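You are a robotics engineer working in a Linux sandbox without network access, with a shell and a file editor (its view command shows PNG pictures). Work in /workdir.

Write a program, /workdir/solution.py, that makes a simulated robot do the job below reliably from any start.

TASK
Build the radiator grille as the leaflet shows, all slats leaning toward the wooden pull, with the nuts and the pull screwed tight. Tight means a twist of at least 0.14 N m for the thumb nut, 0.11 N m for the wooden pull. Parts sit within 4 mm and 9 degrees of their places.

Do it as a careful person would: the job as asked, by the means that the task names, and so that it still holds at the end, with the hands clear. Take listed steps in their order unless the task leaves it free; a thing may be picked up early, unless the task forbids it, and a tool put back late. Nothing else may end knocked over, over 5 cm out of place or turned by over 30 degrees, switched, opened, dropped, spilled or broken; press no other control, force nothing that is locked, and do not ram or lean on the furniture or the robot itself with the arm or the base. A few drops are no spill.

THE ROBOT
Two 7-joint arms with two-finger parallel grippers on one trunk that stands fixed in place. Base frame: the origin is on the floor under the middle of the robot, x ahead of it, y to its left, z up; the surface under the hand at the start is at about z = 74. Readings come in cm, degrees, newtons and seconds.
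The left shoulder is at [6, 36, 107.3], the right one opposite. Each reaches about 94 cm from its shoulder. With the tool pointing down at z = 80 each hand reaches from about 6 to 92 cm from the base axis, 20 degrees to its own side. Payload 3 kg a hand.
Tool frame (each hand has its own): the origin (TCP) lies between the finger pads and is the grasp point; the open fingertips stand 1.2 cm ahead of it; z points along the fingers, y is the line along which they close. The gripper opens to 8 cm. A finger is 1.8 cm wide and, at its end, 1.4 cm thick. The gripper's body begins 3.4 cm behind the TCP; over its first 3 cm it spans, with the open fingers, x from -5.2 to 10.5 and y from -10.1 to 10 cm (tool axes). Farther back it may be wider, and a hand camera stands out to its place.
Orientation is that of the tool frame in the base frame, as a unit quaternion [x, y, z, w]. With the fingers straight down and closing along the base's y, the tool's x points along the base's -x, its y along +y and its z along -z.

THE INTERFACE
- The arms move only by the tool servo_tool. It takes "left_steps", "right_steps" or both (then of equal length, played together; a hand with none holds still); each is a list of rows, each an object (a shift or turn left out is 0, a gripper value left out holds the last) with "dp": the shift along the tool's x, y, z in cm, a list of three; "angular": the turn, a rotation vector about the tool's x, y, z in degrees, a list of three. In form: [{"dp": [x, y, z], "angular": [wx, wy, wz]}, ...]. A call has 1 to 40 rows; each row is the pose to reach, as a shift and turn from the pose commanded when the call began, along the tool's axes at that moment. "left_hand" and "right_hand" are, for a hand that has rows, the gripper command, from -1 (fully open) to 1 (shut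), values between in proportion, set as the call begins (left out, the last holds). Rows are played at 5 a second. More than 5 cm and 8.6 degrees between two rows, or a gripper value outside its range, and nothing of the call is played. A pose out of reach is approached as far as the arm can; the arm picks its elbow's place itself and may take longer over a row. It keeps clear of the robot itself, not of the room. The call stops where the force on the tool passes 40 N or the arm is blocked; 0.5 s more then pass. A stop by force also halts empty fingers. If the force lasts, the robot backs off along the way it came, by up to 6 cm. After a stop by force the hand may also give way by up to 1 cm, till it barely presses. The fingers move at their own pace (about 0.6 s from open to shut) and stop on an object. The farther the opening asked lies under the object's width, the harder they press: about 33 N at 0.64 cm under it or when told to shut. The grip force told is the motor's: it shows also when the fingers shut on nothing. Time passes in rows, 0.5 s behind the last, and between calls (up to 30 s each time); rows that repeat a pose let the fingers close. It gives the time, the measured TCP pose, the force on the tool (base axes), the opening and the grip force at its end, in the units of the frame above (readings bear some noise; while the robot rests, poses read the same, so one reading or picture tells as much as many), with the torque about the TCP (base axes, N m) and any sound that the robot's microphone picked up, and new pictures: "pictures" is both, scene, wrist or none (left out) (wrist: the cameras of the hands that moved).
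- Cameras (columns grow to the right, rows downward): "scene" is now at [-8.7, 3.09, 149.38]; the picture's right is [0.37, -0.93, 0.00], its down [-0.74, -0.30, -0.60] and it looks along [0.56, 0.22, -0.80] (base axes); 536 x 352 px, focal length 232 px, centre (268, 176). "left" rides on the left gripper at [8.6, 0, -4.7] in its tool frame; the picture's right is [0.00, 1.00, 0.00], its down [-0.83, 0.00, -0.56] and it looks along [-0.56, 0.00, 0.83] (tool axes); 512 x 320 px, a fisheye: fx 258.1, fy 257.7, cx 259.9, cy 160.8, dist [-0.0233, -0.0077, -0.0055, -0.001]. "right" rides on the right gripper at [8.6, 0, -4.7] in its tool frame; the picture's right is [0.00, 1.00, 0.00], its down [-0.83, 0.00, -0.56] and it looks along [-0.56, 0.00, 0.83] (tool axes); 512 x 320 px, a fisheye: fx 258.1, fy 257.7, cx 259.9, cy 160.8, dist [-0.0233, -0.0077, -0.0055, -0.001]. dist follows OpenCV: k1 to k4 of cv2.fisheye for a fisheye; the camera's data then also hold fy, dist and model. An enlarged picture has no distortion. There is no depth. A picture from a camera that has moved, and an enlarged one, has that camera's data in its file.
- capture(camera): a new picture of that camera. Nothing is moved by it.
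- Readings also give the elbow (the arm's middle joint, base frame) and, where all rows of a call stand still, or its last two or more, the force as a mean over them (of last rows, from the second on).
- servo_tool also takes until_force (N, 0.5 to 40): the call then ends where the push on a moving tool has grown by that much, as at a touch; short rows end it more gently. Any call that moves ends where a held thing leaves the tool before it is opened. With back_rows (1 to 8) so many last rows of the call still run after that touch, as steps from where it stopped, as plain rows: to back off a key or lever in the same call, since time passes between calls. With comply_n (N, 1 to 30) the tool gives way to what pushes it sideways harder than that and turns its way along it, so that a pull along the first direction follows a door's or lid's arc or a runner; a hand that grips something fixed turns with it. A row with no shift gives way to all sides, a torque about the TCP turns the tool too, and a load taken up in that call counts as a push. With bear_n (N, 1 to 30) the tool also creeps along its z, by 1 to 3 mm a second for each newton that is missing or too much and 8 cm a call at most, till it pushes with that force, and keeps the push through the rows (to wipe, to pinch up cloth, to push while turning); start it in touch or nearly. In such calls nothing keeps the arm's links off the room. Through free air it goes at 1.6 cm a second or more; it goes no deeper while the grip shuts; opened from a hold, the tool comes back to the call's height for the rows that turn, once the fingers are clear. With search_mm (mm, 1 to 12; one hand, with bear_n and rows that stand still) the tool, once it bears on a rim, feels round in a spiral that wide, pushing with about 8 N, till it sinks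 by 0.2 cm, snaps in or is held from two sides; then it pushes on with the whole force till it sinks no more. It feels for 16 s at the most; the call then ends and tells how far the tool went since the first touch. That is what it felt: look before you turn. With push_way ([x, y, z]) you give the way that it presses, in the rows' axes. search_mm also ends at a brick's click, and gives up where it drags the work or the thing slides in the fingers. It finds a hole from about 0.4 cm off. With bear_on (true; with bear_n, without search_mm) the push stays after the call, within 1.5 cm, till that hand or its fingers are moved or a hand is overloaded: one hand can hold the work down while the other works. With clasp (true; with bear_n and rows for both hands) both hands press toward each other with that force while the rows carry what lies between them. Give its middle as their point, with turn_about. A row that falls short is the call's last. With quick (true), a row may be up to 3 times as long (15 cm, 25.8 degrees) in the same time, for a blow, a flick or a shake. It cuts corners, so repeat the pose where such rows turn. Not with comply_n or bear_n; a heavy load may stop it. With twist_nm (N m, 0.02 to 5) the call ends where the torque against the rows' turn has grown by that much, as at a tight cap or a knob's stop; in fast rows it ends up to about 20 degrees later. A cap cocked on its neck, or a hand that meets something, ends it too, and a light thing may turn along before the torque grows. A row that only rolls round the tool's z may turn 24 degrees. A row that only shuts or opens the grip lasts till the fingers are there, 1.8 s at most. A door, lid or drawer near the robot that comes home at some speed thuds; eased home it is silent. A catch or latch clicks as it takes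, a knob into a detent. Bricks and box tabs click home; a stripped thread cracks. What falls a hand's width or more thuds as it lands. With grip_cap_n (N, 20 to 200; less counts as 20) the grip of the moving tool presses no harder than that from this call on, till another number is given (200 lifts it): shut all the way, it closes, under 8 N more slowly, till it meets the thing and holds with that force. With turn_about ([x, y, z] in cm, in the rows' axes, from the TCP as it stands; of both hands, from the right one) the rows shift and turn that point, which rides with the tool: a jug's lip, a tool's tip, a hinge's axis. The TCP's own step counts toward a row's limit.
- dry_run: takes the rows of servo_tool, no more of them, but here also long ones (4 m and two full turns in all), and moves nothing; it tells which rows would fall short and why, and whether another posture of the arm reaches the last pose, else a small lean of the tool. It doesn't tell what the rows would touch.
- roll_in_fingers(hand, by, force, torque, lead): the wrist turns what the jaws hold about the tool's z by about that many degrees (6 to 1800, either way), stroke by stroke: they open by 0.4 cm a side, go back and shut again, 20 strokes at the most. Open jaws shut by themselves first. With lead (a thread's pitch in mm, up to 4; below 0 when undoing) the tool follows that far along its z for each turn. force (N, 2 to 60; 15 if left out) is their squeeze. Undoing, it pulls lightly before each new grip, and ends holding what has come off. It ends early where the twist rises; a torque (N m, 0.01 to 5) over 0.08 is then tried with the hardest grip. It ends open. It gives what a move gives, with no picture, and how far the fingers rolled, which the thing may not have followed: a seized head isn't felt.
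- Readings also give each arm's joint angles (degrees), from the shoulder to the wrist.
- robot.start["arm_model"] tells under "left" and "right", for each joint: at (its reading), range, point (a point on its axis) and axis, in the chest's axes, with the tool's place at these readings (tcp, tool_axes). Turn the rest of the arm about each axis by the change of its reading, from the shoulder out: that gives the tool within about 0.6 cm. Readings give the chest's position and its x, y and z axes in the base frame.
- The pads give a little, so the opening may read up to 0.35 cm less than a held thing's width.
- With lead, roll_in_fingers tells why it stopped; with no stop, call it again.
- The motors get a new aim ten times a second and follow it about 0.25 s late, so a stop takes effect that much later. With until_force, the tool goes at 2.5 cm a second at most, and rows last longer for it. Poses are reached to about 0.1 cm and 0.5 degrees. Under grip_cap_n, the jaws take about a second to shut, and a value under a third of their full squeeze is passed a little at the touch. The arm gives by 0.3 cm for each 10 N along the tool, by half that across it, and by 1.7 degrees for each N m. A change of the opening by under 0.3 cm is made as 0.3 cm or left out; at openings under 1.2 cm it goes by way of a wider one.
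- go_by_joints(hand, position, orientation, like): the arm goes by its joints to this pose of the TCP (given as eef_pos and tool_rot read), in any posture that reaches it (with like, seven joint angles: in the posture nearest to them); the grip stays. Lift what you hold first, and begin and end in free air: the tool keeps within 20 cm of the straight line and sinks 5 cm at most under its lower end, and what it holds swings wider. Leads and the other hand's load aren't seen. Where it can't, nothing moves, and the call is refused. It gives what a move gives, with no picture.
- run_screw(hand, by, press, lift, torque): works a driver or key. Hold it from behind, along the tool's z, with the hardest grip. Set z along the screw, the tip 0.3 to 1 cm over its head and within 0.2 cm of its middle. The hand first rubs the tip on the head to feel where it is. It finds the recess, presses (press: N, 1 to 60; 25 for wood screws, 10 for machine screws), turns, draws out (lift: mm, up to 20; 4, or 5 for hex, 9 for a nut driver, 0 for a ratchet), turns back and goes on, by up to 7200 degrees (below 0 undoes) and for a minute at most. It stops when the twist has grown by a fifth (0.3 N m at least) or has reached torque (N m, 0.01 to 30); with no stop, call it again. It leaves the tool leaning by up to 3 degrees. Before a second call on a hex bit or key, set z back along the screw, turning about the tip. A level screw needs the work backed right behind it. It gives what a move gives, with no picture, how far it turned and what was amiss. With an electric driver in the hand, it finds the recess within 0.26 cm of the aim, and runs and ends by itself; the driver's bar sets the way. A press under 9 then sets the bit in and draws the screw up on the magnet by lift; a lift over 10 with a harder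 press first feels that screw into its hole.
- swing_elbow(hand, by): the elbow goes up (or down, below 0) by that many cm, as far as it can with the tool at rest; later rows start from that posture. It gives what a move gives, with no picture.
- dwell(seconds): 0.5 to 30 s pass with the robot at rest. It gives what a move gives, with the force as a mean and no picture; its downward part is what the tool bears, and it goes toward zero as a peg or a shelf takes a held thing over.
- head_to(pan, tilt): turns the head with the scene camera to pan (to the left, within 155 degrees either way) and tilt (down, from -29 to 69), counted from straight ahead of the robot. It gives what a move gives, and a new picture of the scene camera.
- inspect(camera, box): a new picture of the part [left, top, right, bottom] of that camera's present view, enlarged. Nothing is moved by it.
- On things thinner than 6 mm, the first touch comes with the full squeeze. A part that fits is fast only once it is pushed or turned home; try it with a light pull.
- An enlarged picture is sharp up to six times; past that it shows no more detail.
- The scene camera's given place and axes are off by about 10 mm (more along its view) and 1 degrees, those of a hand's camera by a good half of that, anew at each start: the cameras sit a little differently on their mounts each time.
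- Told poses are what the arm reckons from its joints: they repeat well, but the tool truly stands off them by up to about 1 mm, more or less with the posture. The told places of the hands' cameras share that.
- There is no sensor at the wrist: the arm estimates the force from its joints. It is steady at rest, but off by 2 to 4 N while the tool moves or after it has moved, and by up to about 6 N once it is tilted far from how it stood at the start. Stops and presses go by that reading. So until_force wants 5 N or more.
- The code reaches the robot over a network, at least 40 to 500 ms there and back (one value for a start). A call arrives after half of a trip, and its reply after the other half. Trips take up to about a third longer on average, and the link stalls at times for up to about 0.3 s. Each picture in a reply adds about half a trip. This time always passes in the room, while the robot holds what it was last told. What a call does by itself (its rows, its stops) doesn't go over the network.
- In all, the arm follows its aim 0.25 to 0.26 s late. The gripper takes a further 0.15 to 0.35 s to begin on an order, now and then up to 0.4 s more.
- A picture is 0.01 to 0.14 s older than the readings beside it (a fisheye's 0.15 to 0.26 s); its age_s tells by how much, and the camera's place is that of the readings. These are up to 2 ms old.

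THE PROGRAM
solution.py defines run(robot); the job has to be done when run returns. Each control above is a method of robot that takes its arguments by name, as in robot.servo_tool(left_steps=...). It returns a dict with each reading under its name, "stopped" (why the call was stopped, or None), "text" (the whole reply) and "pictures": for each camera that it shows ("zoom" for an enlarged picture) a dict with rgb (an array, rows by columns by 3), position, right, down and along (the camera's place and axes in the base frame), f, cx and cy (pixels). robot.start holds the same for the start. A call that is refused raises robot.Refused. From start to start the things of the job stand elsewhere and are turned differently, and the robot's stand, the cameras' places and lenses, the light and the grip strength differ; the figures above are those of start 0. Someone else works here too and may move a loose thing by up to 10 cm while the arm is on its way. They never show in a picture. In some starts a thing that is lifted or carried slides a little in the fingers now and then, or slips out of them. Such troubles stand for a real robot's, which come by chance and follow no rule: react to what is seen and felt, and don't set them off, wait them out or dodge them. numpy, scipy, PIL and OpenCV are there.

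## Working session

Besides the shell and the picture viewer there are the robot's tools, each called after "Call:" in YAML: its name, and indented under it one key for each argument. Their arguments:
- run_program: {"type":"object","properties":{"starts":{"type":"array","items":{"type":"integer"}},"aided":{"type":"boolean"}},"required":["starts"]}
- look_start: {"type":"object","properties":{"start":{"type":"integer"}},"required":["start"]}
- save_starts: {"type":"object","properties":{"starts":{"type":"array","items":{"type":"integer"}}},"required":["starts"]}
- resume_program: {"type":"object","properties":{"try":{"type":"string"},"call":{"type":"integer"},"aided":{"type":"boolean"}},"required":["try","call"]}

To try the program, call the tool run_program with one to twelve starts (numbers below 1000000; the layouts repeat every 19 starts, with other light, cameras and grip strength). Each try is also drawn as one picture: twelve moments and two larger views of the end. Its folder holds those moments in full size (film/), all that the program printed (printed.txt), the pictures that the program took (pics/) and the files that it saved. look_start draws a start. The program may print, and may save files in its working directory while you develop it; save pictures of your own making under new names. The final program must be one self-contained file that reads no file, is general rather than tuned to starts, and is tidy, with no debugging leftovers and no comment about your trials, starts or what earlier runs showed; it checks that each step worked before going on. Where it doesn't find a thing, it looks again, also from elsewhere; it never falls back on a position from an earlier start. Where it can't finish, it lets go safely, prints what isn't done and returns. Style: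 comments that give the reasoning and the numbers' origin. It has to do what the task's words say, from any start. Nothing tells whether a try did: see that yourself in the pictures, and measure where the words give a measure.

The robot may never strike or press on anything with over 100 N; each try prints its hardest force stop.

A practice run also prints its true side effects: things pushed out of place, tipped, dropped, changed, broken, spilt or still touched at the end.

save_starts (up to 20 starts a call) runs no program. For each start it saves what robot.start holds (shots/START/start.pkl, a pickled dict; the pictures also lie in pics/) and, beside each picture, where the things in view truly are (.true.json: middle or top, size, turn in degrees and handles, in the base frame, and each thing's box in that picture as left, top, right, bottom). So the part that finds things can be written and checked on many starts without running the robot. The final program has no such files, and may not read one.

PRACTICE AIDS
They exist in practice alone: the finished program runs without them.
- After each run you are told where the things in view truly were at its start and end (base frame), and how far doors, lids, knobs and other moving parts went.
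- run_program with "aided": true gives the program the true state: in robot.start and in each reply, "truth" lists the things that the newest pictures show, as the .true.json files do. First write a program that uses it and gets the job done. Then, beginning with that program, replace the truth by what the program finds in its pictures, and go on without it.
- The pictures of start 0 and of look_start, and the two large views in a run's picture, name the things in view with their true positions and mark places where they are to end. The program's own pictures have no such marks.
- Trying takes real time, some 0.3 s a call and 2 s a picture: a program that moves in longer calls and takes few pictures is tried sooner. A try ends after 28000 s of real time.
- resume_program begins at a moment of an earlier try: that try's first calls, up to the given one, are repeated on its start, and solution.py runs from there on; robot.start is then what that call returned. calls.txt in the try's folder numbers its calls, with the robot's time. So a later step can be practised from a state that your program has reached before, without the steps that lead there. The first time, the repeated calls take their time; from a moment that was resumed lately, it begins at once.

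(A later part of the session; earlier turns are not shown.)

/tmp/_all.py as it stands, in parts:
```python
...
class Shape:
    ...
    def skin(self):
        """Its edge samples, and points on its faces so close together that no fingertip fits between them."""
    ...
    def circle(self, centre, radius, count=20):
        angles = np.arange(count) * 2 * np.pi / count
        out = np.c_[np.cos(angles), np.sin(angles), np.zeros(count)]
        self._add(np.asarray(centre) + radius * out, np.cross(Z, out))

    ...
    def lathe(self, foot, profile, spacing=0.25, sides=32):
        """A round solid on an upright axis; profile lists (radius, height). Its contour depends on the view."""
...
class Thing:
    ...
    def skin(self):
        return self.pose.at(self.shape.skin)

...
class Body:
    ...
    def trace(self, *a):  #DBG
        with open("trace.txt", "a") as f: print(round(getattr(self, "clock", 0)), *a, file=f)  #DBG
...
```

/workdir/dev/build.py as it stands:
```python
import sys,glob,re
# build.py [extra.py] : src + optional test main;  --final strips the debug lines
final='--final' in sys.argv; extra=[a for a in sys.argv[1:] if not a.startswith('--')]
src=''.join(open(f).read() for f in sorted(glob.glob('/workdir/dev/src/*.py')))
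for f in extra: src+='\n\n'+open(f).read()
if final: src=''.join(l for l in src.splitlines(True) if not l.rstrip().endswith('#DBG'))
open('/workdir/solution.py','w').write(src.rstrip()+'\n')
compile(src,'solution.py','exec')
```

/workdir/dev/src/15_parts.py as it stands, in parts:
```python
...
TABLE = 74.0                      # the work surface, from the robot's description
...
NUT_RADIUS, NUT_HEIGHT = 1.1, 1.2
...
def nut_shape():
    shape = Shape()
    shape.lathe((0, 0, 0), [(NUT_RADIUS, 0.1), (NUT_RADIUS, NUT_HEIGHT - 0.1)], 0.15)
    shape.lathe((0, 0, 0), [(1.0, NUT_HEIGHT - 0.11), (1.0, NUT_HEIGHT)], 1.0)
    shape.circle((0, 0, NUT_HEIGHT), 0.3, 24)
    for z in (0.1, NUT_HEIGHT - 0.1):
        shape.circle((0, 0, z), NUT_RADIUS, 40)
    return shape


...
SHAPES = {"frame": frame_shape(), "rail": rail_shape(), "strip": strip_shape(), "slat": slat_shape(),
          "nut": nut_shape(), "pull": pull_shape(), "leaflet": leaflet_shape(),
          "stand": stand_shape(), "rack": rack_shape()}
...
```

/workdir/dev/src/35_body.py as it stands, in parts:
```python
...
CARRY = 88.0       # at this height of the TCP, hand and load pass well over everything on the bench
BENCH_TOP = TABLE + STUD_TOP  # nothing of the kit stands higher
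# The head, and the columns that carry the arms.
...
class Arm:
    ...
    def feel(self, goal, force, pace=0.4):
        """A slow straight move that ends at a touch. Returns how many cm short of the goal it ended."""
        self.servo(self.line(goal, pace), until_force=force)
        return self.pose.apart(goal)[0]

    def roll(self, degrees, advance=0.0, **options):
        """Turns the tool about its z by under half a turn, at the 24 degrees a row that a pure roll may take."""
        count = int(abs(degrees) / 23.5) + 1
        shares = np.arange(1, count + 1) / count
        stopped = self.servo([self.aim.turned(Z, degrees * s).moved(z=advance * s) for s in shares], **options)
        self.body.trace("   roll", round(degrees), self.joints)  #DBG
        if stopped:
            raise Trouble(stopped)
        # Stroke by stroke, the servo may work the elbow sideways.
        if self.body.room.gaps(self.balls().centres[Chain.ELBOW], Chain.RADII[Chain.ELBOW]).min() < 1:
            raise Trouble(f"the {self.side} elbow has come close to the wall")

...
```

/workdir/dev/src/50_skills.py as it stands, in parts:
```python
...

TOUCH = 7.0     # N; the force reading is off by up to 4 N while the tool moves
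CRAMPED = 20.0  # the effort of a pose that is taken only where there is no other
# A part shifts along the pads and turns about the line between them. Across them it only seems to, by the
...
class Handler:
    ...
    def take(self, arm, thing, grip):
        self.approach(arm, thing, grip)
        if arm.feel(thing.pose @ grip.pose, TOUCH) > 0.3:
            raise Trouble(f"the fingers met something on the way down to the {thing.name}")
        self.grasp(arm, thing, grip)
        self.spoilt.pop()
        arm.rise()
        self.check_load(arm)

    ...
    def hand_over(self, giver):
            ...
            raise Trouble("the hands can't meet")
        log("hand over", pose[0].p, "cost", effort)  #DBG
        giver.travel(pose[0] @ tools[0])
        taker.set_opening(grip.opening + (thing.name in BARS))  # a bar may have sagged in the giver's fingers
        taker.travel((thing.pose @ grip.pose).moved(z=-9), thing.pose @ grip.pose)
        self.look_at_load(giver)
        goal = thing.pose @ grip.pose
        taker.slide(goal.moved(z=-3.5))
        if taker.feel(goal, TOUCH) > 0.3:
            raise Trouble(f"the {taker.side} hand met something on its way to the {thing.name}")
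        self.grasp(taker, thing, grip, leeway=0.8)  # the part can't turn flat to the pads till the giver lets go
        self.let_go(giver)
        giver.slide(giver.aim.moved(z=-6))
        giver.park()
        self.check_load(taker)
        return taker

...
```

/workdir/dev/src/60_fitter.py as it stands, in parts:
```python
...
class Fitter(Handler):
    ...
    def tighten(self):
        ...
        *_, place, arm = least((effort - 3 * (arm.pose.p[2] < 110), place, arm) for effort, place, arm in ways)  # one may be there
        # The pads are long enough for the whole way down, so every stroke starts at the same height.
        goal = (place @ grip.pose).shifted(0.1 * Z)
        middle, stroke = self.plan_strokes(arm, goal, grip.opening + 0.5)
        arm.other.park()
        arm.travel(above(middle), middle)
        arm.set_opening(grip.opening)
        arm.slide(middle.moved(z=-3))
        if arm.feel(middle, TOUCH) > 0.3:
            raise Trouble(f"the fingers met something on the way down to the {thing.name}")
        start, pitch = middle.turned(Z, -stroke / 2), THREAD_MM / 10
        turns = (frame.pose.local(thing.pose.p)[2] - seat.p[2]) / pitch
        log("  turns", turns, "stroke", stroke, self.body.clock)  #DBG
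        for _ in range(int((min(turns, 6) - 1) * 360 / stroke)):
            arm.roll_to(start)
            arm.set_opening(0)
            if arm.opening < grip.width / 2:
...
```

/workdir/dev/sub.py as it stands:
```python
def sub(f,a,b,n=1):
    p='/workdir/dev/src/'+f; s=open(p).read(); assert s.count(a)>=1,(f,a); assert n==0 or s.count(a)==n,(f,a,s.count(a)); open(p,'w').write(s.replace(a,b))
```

View /workdir/runs/031_start61/film.png

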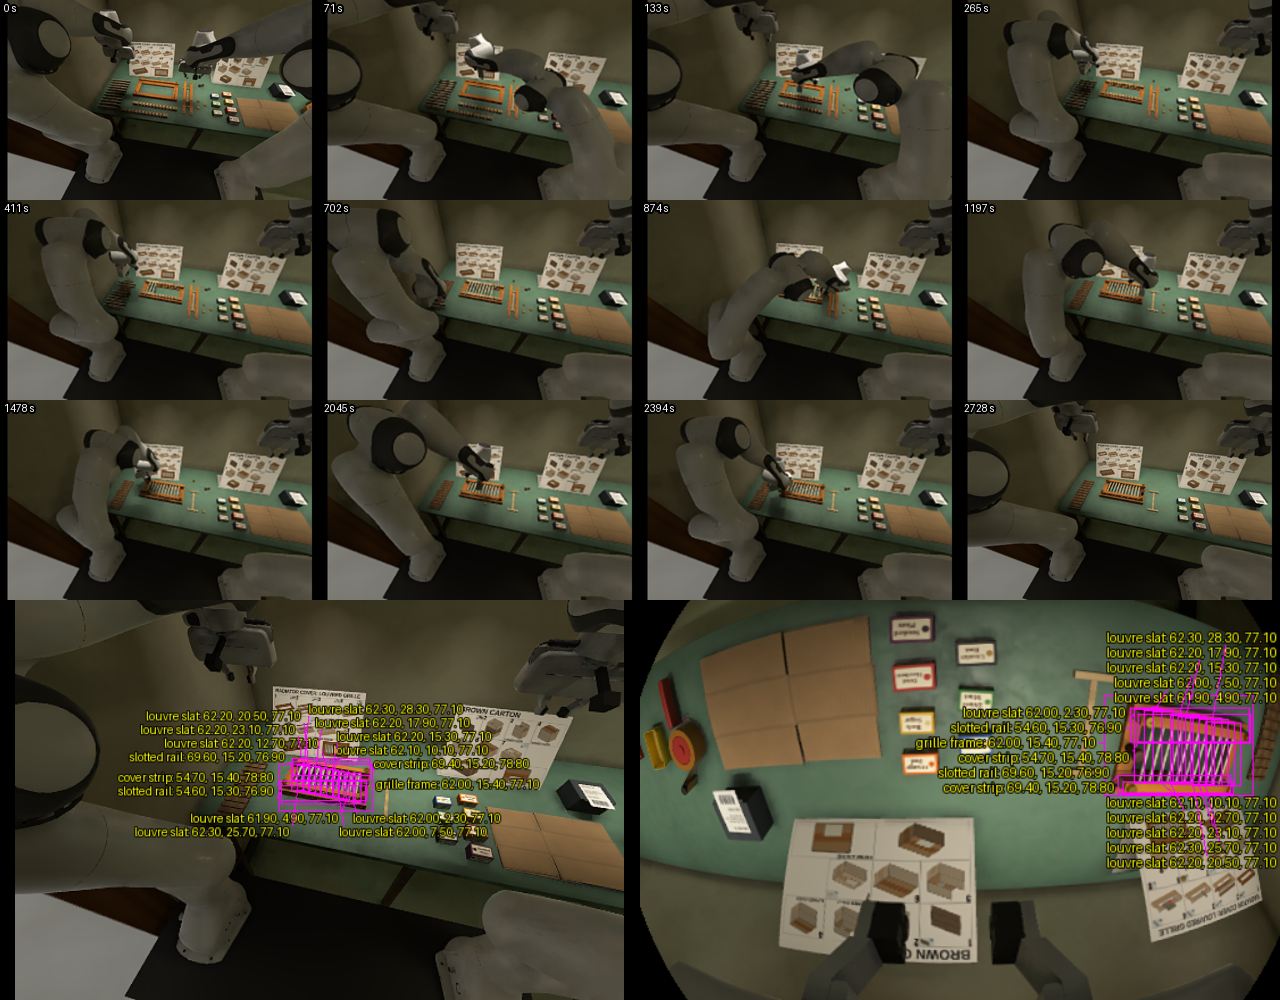

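```bash
cd /workdir/runs; grep -B6 "TROUBLE 2261" 031_start61/trace.txt | cut -c1-170; grep -B6 "TROUBLE 1966" 029_start69/trace.txt | cut -c1-170; grep -A6 "choose left nut \[48.15" 031_start61/trace.txt | cut -c1-170;  cd ../dev; sed -n 1,240p src/20_vision.py
```

```text
2252    servo 1 [46.46 -1.16 88.02] err [-0.06 -0.03  0.02] [-0.06 -0.25  0.1 ] F [1.3 0.9 1.1] w 3.04 0.1
  sight nut 0.98 [48.28 -0.19 73.9 ] 21.42 moved [0.08 4.69]
2257    servo 6 [48.27 -0.15 77.8 ] err [-0.01  0.04  0.05] [-0.04  0.23 -0.01] F [1.5 0.9 2.2] w 3.04 0.0
  sight nut 0.98 [48.36 -0.19 73.9 ] 21.42 moved [0.08 0.  ]
   [servo_tool 2262s] stopped in row 9 (left hand): the force on the tool changed by as much as was asked; the commanded pose now lies on the row's line, as far along as 
2262    servo 10 [48.37 -0.16 75.89] err [0.01 0.03 0.64] [ 0.09  0.13 -0.01] F [ 1.9 -0.4  3. ] w 3.04 0.0
TROUBLE 2261.7 the fingers met something on the way down to the nut
1959    servo 1 [ 53.14 -26.75  88.04] err [0.05 0.07 0.04] [-0.11  0.   -0.  ] F [0.4 1.2 0.9] w 2.96 0.0
  sight nut 0.97 [ 50.87 -26.68  73.9 ] 174.78 moved [0.26 5.22]
1962    servo 6 [ 50.92 -26.67  77.73] err [ 0.05  0.01 -0.02] [ 0.22 -0.24 -0.18] F [0.3 0.4 0.7] w 2.96 0.0
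  sight nut 0.98 [ 50.84 -26.68  73.9 ] 174.78 moved [0.03 0.  ]
   [servo_tool 1966s] stopped in row 7 (left hand): the force on the tool changed by as much as was asked; the commanded pose now lies on the row's line, as far along as 
1966    servo 10 [ 50.94 -26.67  76.8 ] err [0.1  0.01 1.55] [-0.11  0.01 -0.29] F [ 2.4 -0.5  0.9] w 2.96 0.0
TROUBLE 1966.2 the fingers met something on the way down to the nut
choose left nut [48.15 -0.22 73.9 ] 31 place [54.75 31.77 79.2 ] -91 cost 5.37
2298 right travel [ 48. -36. 124.] cost 0.5773240790819423 [[ 10. -25.  -7. 119.  -3.  86.   3.]]
2310 left travel [49.87  0.8  88.  ] cost 1.045201486039591 [[  34.   19.    4.  125.   -2.   37. -109.]]
2316    servo 1 [49.87  0.85 87.99] err [-0.    0.05 -0.01] [0.19 0.17 0.17] F [3.8 0.9 2.4] w 3.04 0.1
  sight nut 1.0 [48.19 -0.21 73.9 ] -149.45 moved [0.04 0.11]
2320    servo 6 [48.17 -0.23 77.74] err [-0.02 -0.02 -0.01] [-0.11 -0.03  0.06] F [ 1.3 -0.3  3.2] w 3.04 0.0
  sight nut 0.92 [48.13 -0.22 73.9 ] -149.45 moved [0.06 0.  ]
# ----------------------------------------------------------------------------------------------
# Pictures, and fitting shapes to their edges
# ----------------------------------------------------------------------------------------------

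class Mount:
    """How a camera truly sits against its told place. It is learnt from the pictures of each run."""

    def __init__(self, shift_cm, turn_degrees):
        self.pose = self.anchor = Pose()
        self.spread = np.r_[shift_cm * np.array([1, 1, 2.5]), [np.radians(turn_degrees)] * 3]  # more along its view
        self.bench_tint = None  # the bench top's colour in this camera, which carries its colour cast

    def step(self, step):
        self.pose = self.pose.stepped(step)


class View:
    """A picture with its camera's data; blockers are the robot's own parts that stand in it."""

    def __init__(self, picture, mount, blockers=()):
        self.rgb = picture["rgb"].astype(np.float32)
        axes = np.column_stack([picture["right"], picture["down"], picture["along"]])
        self.told = Pose(picture["position"], Rotation.from_matrix(axes).as_matrix())
        self.focal = np.array([picture["f"], picture.get("fy", picture["f"])])
        self.centre = np.array([picture["cx"], picture["cy"]])
        self.fisheye = picture.get("dist")
        self.mount, self.blockers = mount, list(blockers)

    @property
    def pose(self):
        return self.told @ self.mount.pose

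    def project(self, points):
        """Pixel places (column, row); points behind the camera come out far off the picture."""
        local = self.pose.local(points)
        across, depth = local[..., :2], local[..., 2:]
        if self.fisheye is None:
            plane = across / np.maximum(depth, 1e-3)
        else:
            radius = np.linalg.norm(across, axis=-1, keepdims=True) + 1e-9
            angle = np.minimum(np.arctan2(radius, depth), 1.3)
            bend = 1 + sum(k * angle ** (2 * n + 2) for n, k in enumerate(self.fisheye))
            plane = across / radius * angle * bend
        return plane * self.focal + self.centre - PIXEL_CENTRE

    def holds(self, pixels, margin=3):
        size = np.array(self.rgb.shape[1::-1])
        inside = ((pixels >= margin) & (pixels <= size - 1 - margin)).all(-1)
        if self.fisheye is not None:  # the lens's image circle ends about 57 degrees off its axis
            inside &= np.linalg.norm((pixels - self.centre) / self.focal, axis=-1) < 0.94
        return inside

    def clear_of(self, points, things=()):
        """Which points are hidden neither by the robot nor by the given things."""
        clear, eye = np.ones(len(points), bool), self.pose.p
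        for thing in [*things, *self.blockers]:
            if clear.any():
                clear[clear] = ~thing.hides(points[clear], eye)
        return clear

    def sees(self, points, things=()):
        seen = self.holds(self.project(points))
        seen[seen] = self.clear_of(points[seen], things)
        return seen

    def colours(self, pixels):
        """Colours at an array (rows, columns, 2) of pixel places."""
        return cv2.remap(self.rgb, pixels.astype(np.float32), None, cv2.INTER_LINEAR,
                         borderMode=cv2.BORDER_REPLICATE)

    def pixels_per_cm(self, point):
        return self.focal[0] / np.linalg.norm(point - self.pose.p)


class Edges:
    """The samples of a thing's edges that one view can see; with whole, all those that face its camera."""

    def __init__(self, view, thing, others, whole=False):
        shape, pose = thing.shape, thing.pose
        to_eye = pose.local(view.pose.p) - shape.points
        facing = np.einsum("nfk,nk->nf", shape.faces, to_eye)
        keep = facing[:, 0] * facing[:, 1] <= 0
        keep &= np.abs((unit(to_eye) * shape.tangents).sum(1)) < 0.97  # edges seen end on have no direction
        points = pose.at(shape.points[keep])
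        keep[keep] = ~thing.hides(points, view.pose.p) if whole else view.sees(points, [thing, *others])
        self.view, self.thing = view, thing
        self.points, self.tangents = shape.points[keep], shape.tangents[keep]

    def in_picture(self):
        """Pixel places, the edges' normals there, and how far a sample crosses its edge per cm of shift."""
        points = self.thing.pose.at(self.points)
        pixels = self.view.project(points)
        slopes = np.stack([(self.view.project(points + 1e-3 * axis) - pixels) / 1e-3 for axis in (X, Y, Z)], -1)
        along = unit(np.einsum("nij,nj->ni", slopes, self.tangents @ self.thing.pose.R.T))
        normals = np.c_[-along[:, 1], along[:, 0]]
        return pixels, normals, np.einsum("ni,nij->nj", normals, slopes)

    def contrast(self, pixels, normals, offsets):
        """Edge strength along each normal, relative to the local brightness, so that shade doesn't matter."""
        along = np.c_[normals[:, 1], -normals[:, 0]]
        steps = np.r_[offsets[0] - 1, offsets[0] - 0.5, offsets, offsets[-1] + 0.5, offsets[-1] + 1]
        places = pixels[:, None] + steps[None, :, None] * normals[:, None]
        colours = sum(self.view.colours(places + k * along[:, None]) for k in (-2, -1, 0, 1, 2)) / 5
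        change = colours[:, 4:] + colours[:, 3:-1] - colours[:, 1:-3] - colours[:, :-4]
        level = uniform_filter1d(colours.mean(2), 13, axis=1)[:, 2:-2]
        return np.linalg.norm(change, axis=2) / (level + 15)

    def measure(self, reach_cm):
        """For each sample: pixels from the model's edge to the picture's, its weight, and in_picture's slopes."""
        pixels, normals, slopes = self.in_picture()
        reach = np.maximum(reach_cm * np.linalg.norm(slopes, axis=1), 2.0)
        half = min(np.ceil(reach.max()), 60)
        offsets = np.arange(-half, half + 0.25, 0.5)
        strength = self.contrast(pixels, normals, offsets)
        peak = np.zeros_like(strength)
        middle = strength[:, 1:-1]
        peak[:, 1:-1] = middle * ((middle >= strength[:, :-2]) & (middle > strength[:, 2:]))
        nearness = np.clip(1 - (offsets / reach[:, None]) ** 2, 0, None)
        best = (peak / (peak + 0.5) * nearness).argmax(1).clip(1, len(offsets) - 2)
        rows = np.arange(len(best))
        before, top, after = (strength[rows, best + k] for k in (-1, 0, 1))
        gap = offsets[best] + 0.25 * (before - after) / np.minimum(before - 2 * top + after, -1e-6)
        found = peak[rows, best] * (nearness[rows, best] > 0)
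        return np.where(found > 0, gap, 0), np.clip((found - EDGE_FAINT) / EDGE_CLEAR, 0, 1), slopes


PIXEL_CENTRE = 0.5   # the cameras' cx and cy count from a pixel's corner, arrays from its middle
EDGE_FAINT = 0.08    # edge strength that grain alone reaches
EDGE_CLEAR = 0.25    # this much more, and an edge counts in full

# How far a fit may move a thing along and about three axes (cm, radians); 0 keeps that freedom fixed.
FIXED = np.zeros(6)
ON_TABLE = np.array([3, 3, 0, 0, 0, 0.3])
LEVEL = np.array([3, 3, 1, 0, 0, 0.3])
FREE = np.array([3, 3, 3, 0.3, 0.3, 0.3])
# How far from the model's edges (cm) a fit looks for the picture's, round by round.
FINE = (0.35, 0.25, 0.15, 0.1, 0.1)
ROUGH = (0.8, 0.6, 0.4, 0.3, 0.2, 0.15, 0.1)
WIDE = (2.0, 1.5, 1.2, *ROUGH)


class Group:
    """Things that a fit moves as one, along and about the axes of a pivot (or the base's, at the first thing).

    Riders are moved along, but their edges don't count.
    """

    def __init__(self, things, spread, pivot=None, riders=()):
        self.things, self.spread = things, spread
        self.pose = self.anchor = pivot or Pose(things[0].pose.p)
        self.places = {thing: self.pose.inverse() @ thing.pose for thing in [*things, *riders]}

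    def step(self, step):
        self.pose = self.pose.stepped(step)
        for thing, place in self.places.items():
            thing.pose = self.pose @ place

    def put(self, pose):
        self.pose = self.anchor = pose
        self.step(np.zeros(6))


def fit(views, groups, others=(), mounts=(), reaches=FINE, unseen=0.0):
    """Moves groups of things, and camera mounts, till the shapes' edges lie on those in the pictures.

    Each round looks for edges within one of the reaches and solves a robust least-squares problem.
    Returns, for each group, the share of its visible edge samples that have an edge where they should
    (or unseen, where next to nothing of it is in view).
    """
    movers = [*groups, *mounts]
    things = list(dict.fromkeys([*(thing for group in groups for thing in group.things), *others]))
    prior = 1 / np.maximum(np.concatenate([mover.spread for mover in movers]), 1e-7) ** 2
    for round_, reach in enumerate(reaches):
        if round_ % 3 == 0:  # what hides what changes little from round to round
            all_edges = [(k, Edges(view, thing, [other for other in things if other is not thing]))
                         for view in views for k, group in enumerate(groups) for thing in group.things]
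        rows, gaps, weights, scales, owners = [], [], [], [], []
        for k, edges in all_edges:
            if len(edges.points) < 3:
                continue
            gap, weight, slopes = edges.measure(reach)
            row, view, points = np.zeros((len(gap), len(prior))), edges.view, edges.thing.pose.at(edges.points)
            for mover, axes, sign in ((groups[k], groups[k].pose, 1), (view.mount, view.pose, -1)):
                if mover in movers:
                    own, column = slopes @ axes.R, 6 * movers.index(mover)
                    row[:, column:column + 6] = sign * np.c_[own, np.cross(axes.local(points), own)]
            # Gaps are judged in cm at the thing, but never finer than the pixels allow.
            per_cm = np.maximum(np.linalg.norm(slopes, axis=1), 1e-6)
            sigma = np.hypot(0.02 * per_cm, 0.4)
            rows.append(row / sigma[:, None])
            gaps.append(gap / sigma)
            weights.append(weight)
            scales.append(np.maximum(reach * per_cm / 4, 0.6) / sigma)
            owners.append(np.full(len(gap), k))
        if not rows:
            return [unseen] * len(groups)
        rows, gaps, weights, scales, owners = map(np.concatenate, (rows, gaps, weights, scales, owners))
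        moved = np.concatenate([mover.anchor.step_to(mover.pose) for mover in movers])
        step = np.zeros(len(prior))
        for widen in (3, 2, 1, 1, 1):
            # Neighbouring samples share their errors, so about ten of them count as one against the prior.
            w = 0.1 * weights / (1 + ((gaps - rows @ step) / (scales * widen)) ** 2) ** 2
            step = np.linalg.solve(rows.T @ (rows * w[:, None]) + np.diag(prior), rows.T @ (w * gaps) - prior * moved)
        for k, mover in enumerate(movers):
            mover.step(step[6 * k:6 * k + 6])
    hit = (weights > 0.2) * (np.abs(gaps - rows @ step) < 2.2)
    return [hit[owners == k].mean() if (owners == k).sum() >= 12 else unseen for k in range(len(groups))]


def best_fit(views, thing, guesses, spread, others, pivot=None):
    """Fits a thing from several guesses, the likeliest first, and leaves it at the best. Returns its share.

    From one guess alone, a fit may settle with one of the shape's edges on another of the thing's.
    """
    results = []
    for guess in guesses:
        thing.pose = guess
        share, = fit(views, [Group([thing], spread, pivot)], others, reaches=ROUGH)
        results.append((-share - (0 if results else 0.02), share, thing.pose))
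        if share > 0.97:
            break
    _, share, thing.pose = least(results)
    return share


def align(views, sightings, group):
    """First guess of a camera's mount: it has to bring each view's own sighting of a thing to one true place."""
    mount, thing = views[0].mount, group.things[0]
    corners = np.vstack(thing.shape.corners)[::16]
    wanted = [view.project(pose.at(corners)) for view, pose in zip(views, sightings)]
    spread = np.r_[mount.spread, group.spread]

    def misses(scaled):
        mount.pose, group.pose = mount.anchor, group.anchor
        mount.step((scaled * spread)[:6])
        group.step((scaled * spread)[6:])
        shown = [view.project(thing.pose.at(corners)) - pixels for view, pixels in zip(views, wanted)]
        return np.r_[np.ravel(shown) / 3, scaled]

    misses(least_squares(misses, np.zeros(12), loss="soft_l1").x)
```

```bash
cd /workdir/dev; python3 - <<'E'
from sub import sub
sub('15_parts.py', '''    shape.lathe((0, 0, 0), [(1.0, NUT_HEIGHT - 0.11), (1.0, NUT_HEIGHT)], 1.0)
    shape.circle((0, 0, NUT_HEIGHT), 0.3, 24)
    for z in (0.1, NUT_HEIGHT - 0.1):
        shape.circle((0, 0, z), NUT_RADIUS, 40)
''', '''    shape.lathe((0, 0, 0), [(1.0, 0), (1.0, NUT_HEIGHT)], 2.0)  # both rims are bevelled by a millimetre
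    for face, rim in (0, 0.1), (NUT_HEIGHT, NUT_HEIGHT - 0.1):
        shape.circle((0, 0, face), 0.3, 24)
        shape.circle((0, 0, rim), NUT_RADIUS, 40)
''')
sub('35_body.py', '''    def roll(self, degrees''', '''    def reach(self, goal):
        """Goes in close between things, and tells whether it got there. A touch counts when it comes twice."""
        return any(self.feel(goal, TOUCH) < 0.3 for _ in range(2))

    def roll(self, degrees''')
sub('35_body.py', '''BENCH_TOP = TABLE''', '''TOUCH = 7.0        # N; the force reading is off by up to 4 N while the tool moves
BENCH_TOP = TABLE''')
sub('50_skills.py', '''TOUCH = 7.0     # N; the force reading is off by up to 4 N while the tool moves
''', '')
sub('50_skills.py', 'if arm.feel(thing.pose @ grip.pose, TOUCH) > 0.3:', 'if not arm.reach(thing.pose @ grip.pose):')
sub('50_skills.py', 'if taker.feel(goal, TOUCH) > 0.3:', 'if not taker.reach(goal):')
sub('60_fitter.py', 'if arm.feel(middle, TOUCH) > 0.3:', 'if not arm.reach(middle):')
E
./r <<'E'
s=SHAPES['nut']; print(s.bounds,len(s.points),s.skin[:,2].min(),s.skin[:,2].max())
E
./rs 029_start58 t841
```

```text
(array([-1.1, -1.1,  0. ]), array([1.1, 1.1, 1.2])) 384 0.0 1.2
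```

Call:
resume_program:
  try: "029_start58"
  call: 841

```text
start 58: the program ran to its end; ended at 3062 s after 793 calls; force stops 0; side effects: none; picture: runs/032_start58/film.png
truly, at the start (base frame, cm): grille frame middle [60.0, 16.5, 77.1], turned -95.0 degrees; slotted rail middle [36.1, 25.5, 75.5], turned -88.0 degrees; cover strip middle [53.3, -9.4, 75.6], turned 2.0 degrees; slotted rail middle [44.2, 15.1, 75.5], turned -87.0 degrees; cover strip middle [53.6, -14.8, 75.6], turned 2.0 degrees; louvre slat middle [43.5, 48.8, 75.8], turned -2.0 degrees; louvre slat middle [46.5, 48.7, 75.8], turned -2.0 degrees; louvre slat middle [49.5, 48.6, 75.8], turned -2.0 degrees; louvre slat middle [52.5, 48.5, 75.8], turned -2.0 degrees; louvre slat middle [55.5, 48.4, 75.8], turned -2.0 degrees; louvre slat middle [58.5, 48.3, 75.8], turned -2.0 degrees; louvre slat middle [61.5, 48.3, 75.8], turned -2.0 degrees; louvre slat middle [64.5, 48.2, 75.8], turned -2.0 degrees; louvre slat middle [67.5, 48.1, 75.8], turned -2.0 degrees; louvre slat middle [70.5, 48.0, 75.8], turned -2.0 degrees; louvre slat middle [73.5, 47.9, 75.8], turned -2.0 degrees
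truly, at the end (base frame, cm): grille frame middle [60.0, 15.9, 77.1], turned -95.0 degrees; slotted rail middle [67.4, 15.3, 76.9], turned -95.0 degrees; cover strip middle [67.3, 15.3, 78.8], turned 85.0 degrees; slotted rail middle [52.6, 16.5, 76.9], turned -95.0 degrees; cover strip middle [52.7, 16.5, 78.8], turned 85.0 degrees; louvre slat middle [58.9, 3.0, 77.1], turned -95.0 degrees; louvre slat middle [60.0, 15.9, 77.1], turned -95.0 degrees; louvre slat middle [59.3, 8.2, 77.1], turned -95.0 degrees; louvre slat middle [60.8, 26.3, 77.1], turned 85.0 degrees; louvre slat middle [60.2, 18.5, 77.1], turned 85.0 degrees; louvre slat middle [60.3, 21.1, 77.1], turned 85.0 degrees; louvre slat middle [60.7, 23.7, 77.1], turned 85.0 degrees; louvre slat middle [59.2, 5.6, 77.1], turned 85.0 degrees; louvre slat middle [59.5, 10.8, 77.1], turned 85.0 degrees; louvre slat middle [59.8, 13.3, 77.1], turned -95.0 degrees; louvre slat middle [61.1, 28.9, 77.1], turned 85.0 degrees
built
```

```bash
cd /workdir/runs; grep -v "survey: grille\|roll_in\|servo_tool\|sight" 032_start58/log.txt | cut -c1-190 | head -90
```

```text
survey: gone []
seek 20 slat from [74.07 12.41 74.32] found [74.09 12.41 74.36] up [ 0.01  1.   -0.  ] [ inf 0.79 0.73 1.  ] sure 0.57
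slat []
seek 21 slat from [60.11 16.43 75.2 ] found [59.57  9.35 77.79] up [0.04 1.   0.  ] [0.34 0.77 0.36 0.89] sure 0.26
  again [59.98 19.72 75.19] up [0. 1. 0.] [0.33 0.68 0.55 0.7 ] sure 0.31
somehow left slat [74.09 12.41 74.36] up [ 0.01  1.   -0.  ] tool z [-0. -0. -1.] width 0 then False toll 24.0 cost 27.6
  dragged [0. 8. 0.] [-1.6 -1.7  3.4]
seek 22 slat from [74.18 20.42 74.36] found [74.48 18.31 74.32] up [-0.  1.  0.] [0.43 0.82 0.75 0.99] sure 0.62
somehow left slat [74.48 18.31 74.32] up [-0.  1.  0.] tool z [ 0. -0. -1.] width 0 then False toll 26.38 cost 27.65
  dragged [1.39 7.88 0.  ] [-0.3 -2.   4.8]
seek 23 slat from [75.72 26.1  74.32] found [75.67 23.95 74.3 ] up [-0.  1. -0.] [0.63 0.87 0.72 0.99] sure 0.63
somehow left slat [75.67 23.95 74.3 ] up [-0.  1. -0.] tool z [-0.  0. -1.] width 0 then False toll 26.38 cost 27.31
  dragged [0. 4. 0.] [-1.3 -1.4  2.3]
seek 24 slat from [75.64 28.04 74.3 ] found [75.65 27.77 74.3 ] up [ 0.  1. -0.] [0.78 0.82 0.77 1.  ] sure 0.63
somehow left slat [75.65 27.77 74.3 ] up [ 0.  1. -0.] tool z [ 0.  0. -1.] width 0 then False toll 26.38 cost 26.64
  dragged [-0.35  1.97  0.  ] [-0.6 -0.5  2.1]
seek 25 slat from [75.5  29.71 74.3 ] found [75.3  29.63 74.31] up [0. 1. 0.] [0.77 0.83 0.77 1.  ] sure 0.63
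somehow left slat [75.3  29.63 74.31] up [0. 1. 0.] tool z [-0.  0. -1.] width 2.4 then True toll 2.2 cost 2.78
hand over [54.  0. 90.] cost 1.2
  load 0.92 1 frame moved [0. 0.] 0.0 slid [ 0.13  0.03 -0.39] [ 0.   -2.61  0.06]
  load 1.0 0.81 frame moved [-0.17  0.04] -0.25 slid [0.26 0.02 0.14] [0.   0.78 0.06]
  short 0.22
  shaken 0.22
  confirm 2 0.94 [-0.02  0.02 -0.04] 0.68 off 0.1
seek 26 slat from [55.  12.  75.2] found [60.56 25.26 75.82] up [-0.01  1.   -0.  ] [0.34 0.65 0.41 0.69] sure 0.22
seek 27 slat from [34.  12.  75.2] found [50.91 15.2  75.73] up [0.   0.43 0.9 ] [0.45 0.96 0.64 0.  ] sure 0.02
seek 28 slat from [55.  33.  75.2] found [43.45 48.58 75.77] up [ 0.  1. -0.] [0.49 0.86 0.6  1.  ] sure 0.52
  again [43.54 48.66 75.73] up [0. 1. 0.] [0.71 0.83 0.63 1.  ] sure 0.52
somehow left slat [43.54 48.66 75.73] up [-0.  1. -0.] tool z [-0.  0. -1.] width 2.4 then True toll 0 cost 0.68
hand over [54.  0. 90.] cost 1.2
  load 0.98 1 frame moved [0. 0.] 0.0 slid [ 0.08  0.08 -0.45] [ 0.   -3.06 -0.05]
  load 1.0 0.78 frame moved [-0.15 -0.06] -0.16 slid [ 0.16 -0.   -0.04] [-0.    0.13  0.06]
  short -0.04
  confirm 2 0.85 [ 0.15  0.03 -0.04] 4.09 off 0.12
choose left strip [53.5  -9.26 75.2 ] 3 place [67.36 15.9  78.4 ] 85 cost 5.19
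  load 1.0 0.9 frame moved [ 0.06 -0.03] 0.35 slid [-0.07  0.08  0.06] [ 0.    0.14 -0.  ]
  load 0.97 1 frame moved [0. 0.] 0.0 slid [ 0.08 -0.03  0.07] [-0.    0.68 -0.02]
  ends [-1.56 -1.12] [-0.2  2.9 -0.2]
  short -0.06 [-1.6  3.5  4.1]
  pressed 0.01 [-1.8  2.4  6. ]
  confirm 2 0.87 [-0.12 -0.03  0.04] 1.01 off 0.16
choose left strip [ 53.59 -14.89  75.2 ] 2 place [52.66 17.09 78.4 ] 85 cost 5.23
  load 1.0 0.76 frame moved [0.07 0.03] 0.19 slid [-0.09  0.01  0.05] [-0.    0.34 -0.05]
  load 1.0 1 frame moved [0. 0.] 0.0 slid [ 0.04 -0.03 -0.01] [-0.   -0.05  0.11]
  ends [-1.25 -1.27] [-1.   2.8 -2. ]
  short 0.02 [-3.1  2.9  5.6]
  pressed 0.0 [-1.6  4.7  7.5]
  confirm 2 0.85 [-0.13  0.1   0.03] 1.49 off 0.23
choose right nut [ 71.42 -20.33  74.  ] 178 place [66.13 -0.21 79.2 ] -95 cost 1.27
  load 0.95 0.83 frame moved [-0.05 -0.1 ] -0.2 slid [ 0.04 -0.01  0.02] [0.   0.07 0.  ]
  short -0.02 [ 1.5  2.6 -1.7]
  confirm 1 0.84 [ 0.    0.04 -0.02] 0.26 off 0.02
  confirm 2 0.83 [ 0.05 -0.01  0.03] 3.4 off 0.06
  turns 5.8 stroke 170.0 2117.9
  confirm 1 0.8 [0.01 0.05 0.04] 0.21 off 0.05
  confirm 2 0.79 [0.01 0.03 0.01] 0.43 off 0.03
choose left nut [ 36.96 -22.06  74.  ] 120 place [53.99 33.11 79.2 ] 85 cost 1.32
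  load 1.0 0.89 frame moved [0.11 0.09] 0.4 slid [-0.01  0.09  0.03] [-0.   -0.31  0.  ]
  short -0.05 [ 0.1  1.7 -1.8]
  confirm 1 0.91 [ 0.04 -0.1   0.  ] 0.54 off 0.06
  turns 5.8 stroke 170.0 2316.2
  confirm 1 0.8 [ 0.02  0.05 -0.04] 0.18 off 0.03
  confirm 2 0.8 [-0.06 -0.1   0.19] 3.18 off 0.21
choose right nut [ 76.9  -16.07  74.  ] 180 place [51.5   0.72 79.2 ] -95 cost 3.82
  load 0.98 0.86 frame moved [-0.13 -0.08] -0.34 slid [ 0.09 -0.01  0.01] [ 0.   -0.32  0.  ]
  short -0.0 [1.6 0.9 0.4]
  confirm 1 0.9 [-0.04 -0.03  0.01] 0.33 off 0.03
  turns 5.8 stroke 170.0 2497.8
  confirm 1 0.88 [ 0.   -0.01  0.04] 0.1 off 0.04
somehow left nut [74.54  0.46 74.6 ] up [-0.  0.  1.] tool z [ 0.  0. -1.] width 2.2 then False toll 12.2 cost 14.39
set down nut [44.  0. 74.] 23.51 tool z [-0. -0. -1.] cost 1.53 2
seek 29 nut from [44.  -0.  74.6] found [44.05 -0.16 74.6 ] up [-0. -0.  1.] [ inf 0.73 0.77 0.91] sure 0.54
choose left nut [44.05 -0.16 74.  ] 164 place [68.67 31.84 79.2 ] -94 cost 1.35
  load 0.99 0.84 frame moved [ 0.12 -0.11] -0.04 slid [ 0.07 -0.13 -0.02] [0.   0.13 0.  ]
  short 0.02 [-0.4  1.6 -1.8]
  confirm 1 0.95 [-0.09  0.01 -0.08] 0.18 off 0.04
  turns 5.8 stroke 170.0 2721.5
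  confirm 1 0.82 [ 0.06  0.03 -0.08] 0.21 off 0.03
  confirm 2 0.87 [-0.05 -0.09  0.06] 3.81 off 0.12
somehow left pull [ 52.78 -26.33  75.31] up [-1.    0.    0.09] tool z [-0.  0. -1.] width 2.2 then True toll 0.0 cost 0.08
hand over [54.  0. 90.] cost 0.95
  load 0.86 1 frame moved [0. 0.] 0.0 slid [-0.07 -0.05  0.1 ] [ 0.   -1.48 -0.05]
  load 0.91 0.84 frame moved [-0.2  -0.01] -0.21 slid [-0.07  0.    0.27] [-0.04  0.52 -0.  ]
  short 0.38 [-0.9 -1.4 -2.6]
  short 0.07 [ 0.5  0.2 -1.7]
  confirm 1 0.84 [-0.17  0.08 -0.22] 0.79 off 0.09
  confirm 2 0.73 [ 0.03  0.07 -0.01] 0.96 off 0.04
  turns 5.5 stroke 170.0 2929.1
  confirm 1 0.77 [-0.13 -0.04 -0.15] 0.11 off 0.07
  confirm 2 0.8 [0.02 0.   0.05] 0.56 off 0.05
```

```bash
cd /workdir/runs; python3 - <<'E'
import glob,re
for f in sorted(glob.glob('02[0-9]*/trace.txt')+glob.glob('03*/trace.txt')):
    L=open(f).read().splitlines(); kind=None; tg=None
    for i,l in enumerate(L):
        m=re.match(r'(choose|somehow) \w+ (\w+)',l)
        if m: kind=m.group(2)
        m=re.match(r'(\d+) +servo 1 .* w ([\d.]+) ([\d.]+)$',l)
        if m and float(m.group(3))>15 and float(m.group(2))>0.3: tg=int(m.group(1)); ig=i
        m=re.match(r' +\[(\w+) (\d+)s\].*left the tool',l)
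        if m:
            steps=[x.split()[1] if x.split()[1]=='servo' else 'travel' if 'travel' in x else x.split()[0] for x in L[ig+1:i] if re.match(r'\d+ ',x) or x.startswith('  load')]
            print(f[:11],kind,m.group(1),int(m.group(2))-tg,len(steps),steps[-4:])
E
```

```text
026_start46 slat go_by_joints 3 2 ['servo', 'travel']
026_start48 rail servo_tool 2 0 []
026_start48 nut servo_tool 2 0 []
026_start48 nut go_by_joints 2 2 ['servo', 'travel']
027_start49 pull servo_tool 2 0 []
027_start54 pull servo_tool 2 0 []
028_start46 slat go_by_joints 4 2 ['servo', 'travel']
028_start46 slat servo_tool 13 5 ['servo', 'travel', 'travel', 'servo']
029_start62 rail servo_tool 1 0 []
029_start62 rail go_by_joints 5 2 ['servo', 'travel']
029_start62 rail servo_tool 1 0 []
029_start62 nut servo_tool 2 0 []
029_start62 pull servo_tool 2 0 []
029_start63 rail servo_tool 2 0 []
029_start63 nut go_by_joints 4 2 ['servo', 'travel']
029_start64 nut servo_tool 2 0 []
029_start69 slat servo_tool 12 3 ['servo', 'travel', 'load']
029_start69 nut servo_tool 2 0 []
```

```bash
cd /workdir/dev; cat src/25_find.py; python3 build.py --final; awk 'length>120{print FILENAME":"FNR": "length}' /workdir/solution.py; wc /workdir/solution.py; python3 -m pyflakes /workdir/solution.py 2>&1 | head
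```

```text
# ----------------------------------------------------------------------------------------------
# Finding things
# ----------------------------------------------------------------------------------------------

def tint(colours):
    """Log brightness, redness and yellowness. The last two hardly change with light and shade."""
    red, green, blue = np.moveaxis(np.log(colours + 4), -1, 0)
    return np.stack([(red + green + blue) / 3, red - green, green - blue], -1)


def around(point, reach):
    return point[:2] - reach, point[:2] + reach


class Map:
    """Pictures from one place, laid out on a level plane: what lies in that plane shows in its true size."""

    def __init__(self, views, height, area, cell=0.25):
        (x0, y0), (x1, y1) = area
        self.cell, self.corner, self.eye = cell, np.array([x0, y0, height]), views[0].pose.p
        xs, ys = np.meshgrid(np.arange(x0, x1, self.cell), np.arange(y0, y1, self.cell))
        self.points = np.dstack([xs, ys, np.full(xs.shape, height)])
        colours, self.seen = np.zeros(self.points.shape, np.float32), np.zeros(xs.shape, bool)
        for view in sorted(views, key=lambda view: view.focal[0]):  # the sharpest view goes on top
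            pixels = view.project(self.points)
            inside = view.holds(pixels)
            colours[inside] = view.colours(pixels)[inside]
            self.seen |= inside
        coarse = self.points[::4, ::4]
        blocked = ~views[0].clear_of(coarse.reshape(-1, 3)).reshape(coarse.shape[:2])
        self.seen &= ~np.kron(blocked, np.ones((4, 4), bool))[:xs.shape[0], :xs.shape[1]]
        self.colours = cv2.GaussianBlur(colours, (0, 0), 0.6)
        self.tint = tint(self.colours)
        mount = views[0].mount
        if mount.bench_tint is None:  # in a camera's first, wide look, the bench is the commonest colour
            tints = self.tint[self.seen][::7]
            cells, counts = np.unique((tints[:, 1:] * 10).round(), axis=0, return_counts=True)
            near = np.abs(tints[:, 1:] * 10 - cells[counts.argmax()]).max(1) < 1
            mount.bench_tint = np.median(tints[near], axis=0)
        self.tint = (self.tint - mount.bench_tint).astype(np.float32) * self.seen[..., None]
        self.bare = self.seen & (np.abs(self.tint[..., 1]) < 0.14) & (np.abs(self.tint[..., 2]) < 0.35)

    def cells(self, points):
        """Column and row at which points in space show."""
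        points = np.asarray(points, float)
        stretch = (self.eye[2] - self.corner[2]) / np.maximum(self.eye[2] - points[..., 2:], 1.0)
        return (self.eye + (points - self.eye) * stretch - self.corner)[..., :2] / self.cell

    def cover(self, things, margin=0.0):
        """The cells in which these things show."""
        mask = np.zeros(self.seen.shape, np.uint8)
        for thing in things:
            for corners in thing.shape.corners:
                hull = cv2.convexHull((self.cells(thing.pose.at(corners)) * 16).clip(-1e6, 1e6).astype(np.int32))
                cv2.fillConvexPoly(mask, hull, 1, shift=4)
        brush = np.ones((2 * round(abs(margin) / self.cell) + 1,) * 2)
        return (cv2.dilate if margin > 0 else cv2.erode)(mask, brush) > 0

    def like(self, name):
        """How well each cell's colour suits a kind of part, from 0 to 1."""
        low, high = np.array(TINTS[name], np.float32).T
        return (1 - np.maximum(low - self.tint, self.tint - high).max(2) / 0.1).clip(0, 1) * self.seen

    def rectangles(self, length, width, like, around, count):
        """The best places (score, x, y, yaw) for a rectangle with edges, like inside it and around round it."""
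        cell, (rows, columns) = self.cell, self.seen.shape
        half = np.array([length, width]) / 2 / cell
        box = tuple(max(1, 2 * round(h - 0.5) + 1) for h in half)
        ring = tuple(size + 8 for size in box)
        layers = np.dstack([self.tint * (1, 2, 1), like, around, self.seen]).astype(np.float32)
        used = np.argwhere(like > 0.5)[:, ::-1]
        found = []
        for yaw in np.arange(0, 180, 180 if length == width else min(15, 70 / length)) if len(used) else ():
            R = turn(Z, -yaw)[:2, :2]
            low, high = (used @ R.T).min(0) - 8, (used @ R.T).max(0) + 8
            size = tuple((high - low).astype(int))
            shades, rest = (cv2.warpAffine(layers[..., k:k + 3], np.c_[R, -low], size) for k in (0, 3))
            inside = cv2.blur(rest[..., 0], box)
            score = inside * (cv2.blur(rest[..., 1], ring) * np.prod(ring) - cv2.blur(rest[..., 1], box) * np.prod(box))
            score /= np.prod(ring) - np.prod(box)
            whole = cv2.erode(rest[..., 2], np.ones((3, 3)))
            for axis, weight in ((0, 0.5), (1, 1.0)):  # the ends, then the long sides
                slope = cv2.Sobel(shades, -1, 1 - axis, axis)
                edge = np.minimum(np.sqrt(cv2.transform(slope * slope, np.ones((1, 3)))) / 1.6, 1) * whole
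                edge = cv2.blur(edge, (box[0], 1) if axis else (1, box[1]))
                shift = max(1, round(half[axis]))
                one, other = np.roll(edge, shift, 1 - axis), np.roll(edge, -shift, 1 - axis)
                score += inside * weight * (np.minimum(one, other) * 0.7 + np.maximum(one, other) * 0.3)
            peaks = np.argwhere((score >= cv2.dilate(score, np.ones((5, box[0] // 2 | 1)))) & (inside > 0.45))
            for row, column in peaks[np.argsort(-score[tuple(peaks.T)])[:count]]:
                found.append((score[row, column], *(self.corner[:2] + (low + (column, row)) @ R * cell), yaw))
        best = []
        for place in sorted(found, reverse=True):
            offsets = [flat(x, y, 0, yaw).local((*place[1:3], 0)) for _, x, y, yaw in best]
            if all(abs(u) > length / 2 or abs(v) > max(width / 2, 1) for u, v, _ in offsets) and len(best) < count:
                best.append(place)
        return best


# Ranges of (brightness, redness, yellowness) against the bench top, as sampled from pictures of the kit.
TINTS = {"frame": [(-3, 3), (0.6, 2.0), (0.3, 2.0)], "strip": [(-3, 3), (0.54, 2.0), (0.25, 2.0)],
         "rail": [(-3, 3), (0.3, 0.6), (0.0, 0.55)], "slat": [(-3, 3), (0.13, 0.42), (-0.2, 0.45)],
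         "nut": [(-3, 3), (0.3, 0.75), (0.45, 2.0)], "pull": [(-3, 0.1), (0.36, 1.5), (-0.2, 0.45)],
         "leaflet": [(0, 3), (0.22, 0.5), (-0.4, 0.03)]}

# How the parts are laid out: the length and width of what shows from above, that face's height over the
# bench, and the part's pose against the middle of its footprint.
LYING_PULL = Pose((-PULL_HEIGHT / 2, 0, PULL_PROFILE[0][0]), turn(Y, 90 - PULL_SLOPE))
RESTS = {
    "frame": (29.4, 11.0, FRAME_BED, Pose()),  # its window
    "rail": (35, 2.2, RAIL_HEIGHT, Pose()),
    "strip": (35, 2.2, STRIP_REST + STRIP_HEIGHT, Pose((0, 0, STRIP_REST))),
    "slat": (17, 0.5, SLAT_REST + SLAT_HEIGHT, Pose((0, 0, SLAT_REST))),
    "nut": (2.0, 2.0, 0.8, Pose()),
    "pull": (4.7, 2.4, 1.25, LYING_PULL),
}
# What the outline from above leaves open, as shifts and turns to try: a rail's slots repeat, and rail
# and pull each have a front and a back.
DOUBTS = {"rail": [(shift, twist) for shift in (0, -SLOT_PITCH, SLOT_PITCH) for twist in (0, 180)],
          "pull": [(0, twist) for twist in (0, -20, 20, 180, 160, 200)]}
SURE = 0.45  # true sightings score above this, false ones below


def sightings(name, views, area, known, count):
    """Looks for parts of one kind in what the known things leave unexplained.

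    Returns up to count things, the surest first; sureness is the share of a thing's edges that
    show times the share of its outline that has its colour.
    """
    length, width, height, resting = RESTS[name]
    plan, found = Map(views, TABLE + height, area), []
    hidden = plan.cover(known, 0.25) | ~plan.seen
    like, free = np.where(hidden, 0.3, plan.like(name)), plan.bare | hidden
    inside, outside, spread, reaches = like, free, ON_TABLE, ROUGH
    if name == "frame":  # it is sought before the camera's true place is known, so it may seem to be off the table
        inside, outside, spread, reaches = plan.bare * cv2.dilate(like, np.ones((61, 61))), like, FREE, WIDE
    for _, x, y, yaw in plan.rectangles(length, width, inside, outside, count + 2 + count // 3):
        trials = []
        for shift, twist in DOUBTS.get(name, [(0, 0)]):
            thing = part(name, flat(x, y, TABLE, yaw + twist).moved(shift) @ resting)
            share, = fit(views, [Group([thing], spread)], known, reaches=reaches)
            outline = plan.cover([thing], -0.25)
            shown = outline & ~hidden
            ring = plan.cover([thing], 1.0) & ~plan.cover([thing], 0.5)
            if shown.sum() >= 8:
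                thing.sureness = share * like[shown].mean() * (free[ring].mean() if length < 10 else 1)
                thing.sureness *= min(1, 2.5 * shown.sum() / outline.sum())  # a mere sliver proves little
                trials.append(thing)
        found += sorted(trials, key=lambda thing: -thing.sureness)[:1]
    kept = []
    for thing in sorted(found, key=lambda thing: -thing.sureness):
        if thing.sureness > SURE and not any(overlap(thing, other) for other in kept):
            kept.append(thing)
    return kept[:count]


def overlap(a, b):
    """Whether two sightings claim the same room: the middle line of one runs through the other."""
    low, high = b.shape.bounds
    return box_distance(b.pose.local(a.spine), low, high).min() < 0.3


def find_leaflets(views):
    """Large sheets of paper that stand on the bench. The foot of each is its long side toward the robot."""
    plan = Map(views, TABLE, ((45, -90), (115, 80)))
    paper = cv2.morphologyEx((plan.like("leaflet") > 0.5).astype(np.uint8), cv2.MORPH_CLOSE, np.ones((3, 3)))
    count, labels, stats, _ = cv2.connectedComponentsWithStats(cv2.morphologyEx(paper, cv2.MORPH_OPEN, np.ones((4, 4))))
    leaflets = []
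    for label in np.flatnonzero(stats[:, cv2.CC_STAT_AREA] * plan.cell ** 2 > 80)[1:]:
        hull = cv2.convexHull(plan.points[labels == label][:, :2].astype(np.float32), clockwise=True)
        corners = cv2.approxPolyDP(hull, 0.8, True)[:, 0]
        sides = np.roll(corners, -1, 0) - corners
        k = (sides[:, 1] - np.abs(sides[:, 0])).argmax()
        # If only a part of the foot shows, it is the part nearer the middle of the view.
        along = unit(sides[k])
        ends = sorted([corners[k] + 21 * along, corners[k] + sides[k] - 21 * along], key=lambda end: -abs(end[1] - 15))
        foot = flat(*ends[0], TABLE, heading(along) - 90)
        leaflets.append(part("leaflet", foot.turned(Y, LEAFLET_LEAN)))
        fit(views, [Group(leaflets[-1:], np.array([1, 1, 0, 0, 0.03, 0.05]), foot)], reaches=ROUGH)
    return leaflets


def bench_edges(views, area):
    """Where the bench top ends toward the robot (x) and on the left (y)."""
    plan = Map(views, TABLE, area)
    top = cv2.morphologyEx(plan.bare.astype(np.uint8), cv2.MORPH_OPEN, np.ones((5, 5)))
    _, labels, stats, _ = cv2.connectedComponentsWithStats(top)
    wide = np.flatnonzero(stats[:, cv2.CC_STAT_AREA] * plan.cell ** 2 > 200)[1:]
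    top = np.isin(labels, wide)
    fronts = [row[on, 0].min() for row, on in zip(plan.points, top) if on.sum() > 40]
    lefts = [column[on, 1].max() for column, on in zip(plan.points.swapaxes(0, 1), top.T) if on.sum() > 40]
    return np.median(fronts), np.percentile(lefts, 80)
/workdir/solution.py:920: 121
/workdir/solution.py:1044: 121
/workdir/solution.py:1809: 121
/workdir/solution.py:1857: 123
/workdir/solution.py:1878: 122
/workdir/solution.py:1902: 121
/workdir/solution.py:1940: 123
/workdir/solution.py:2107: 123
/workdir/solution.py:2397: 131
  2452  15907 129325 /workdir/solution.py
python3.13: No module named pyflakes
```

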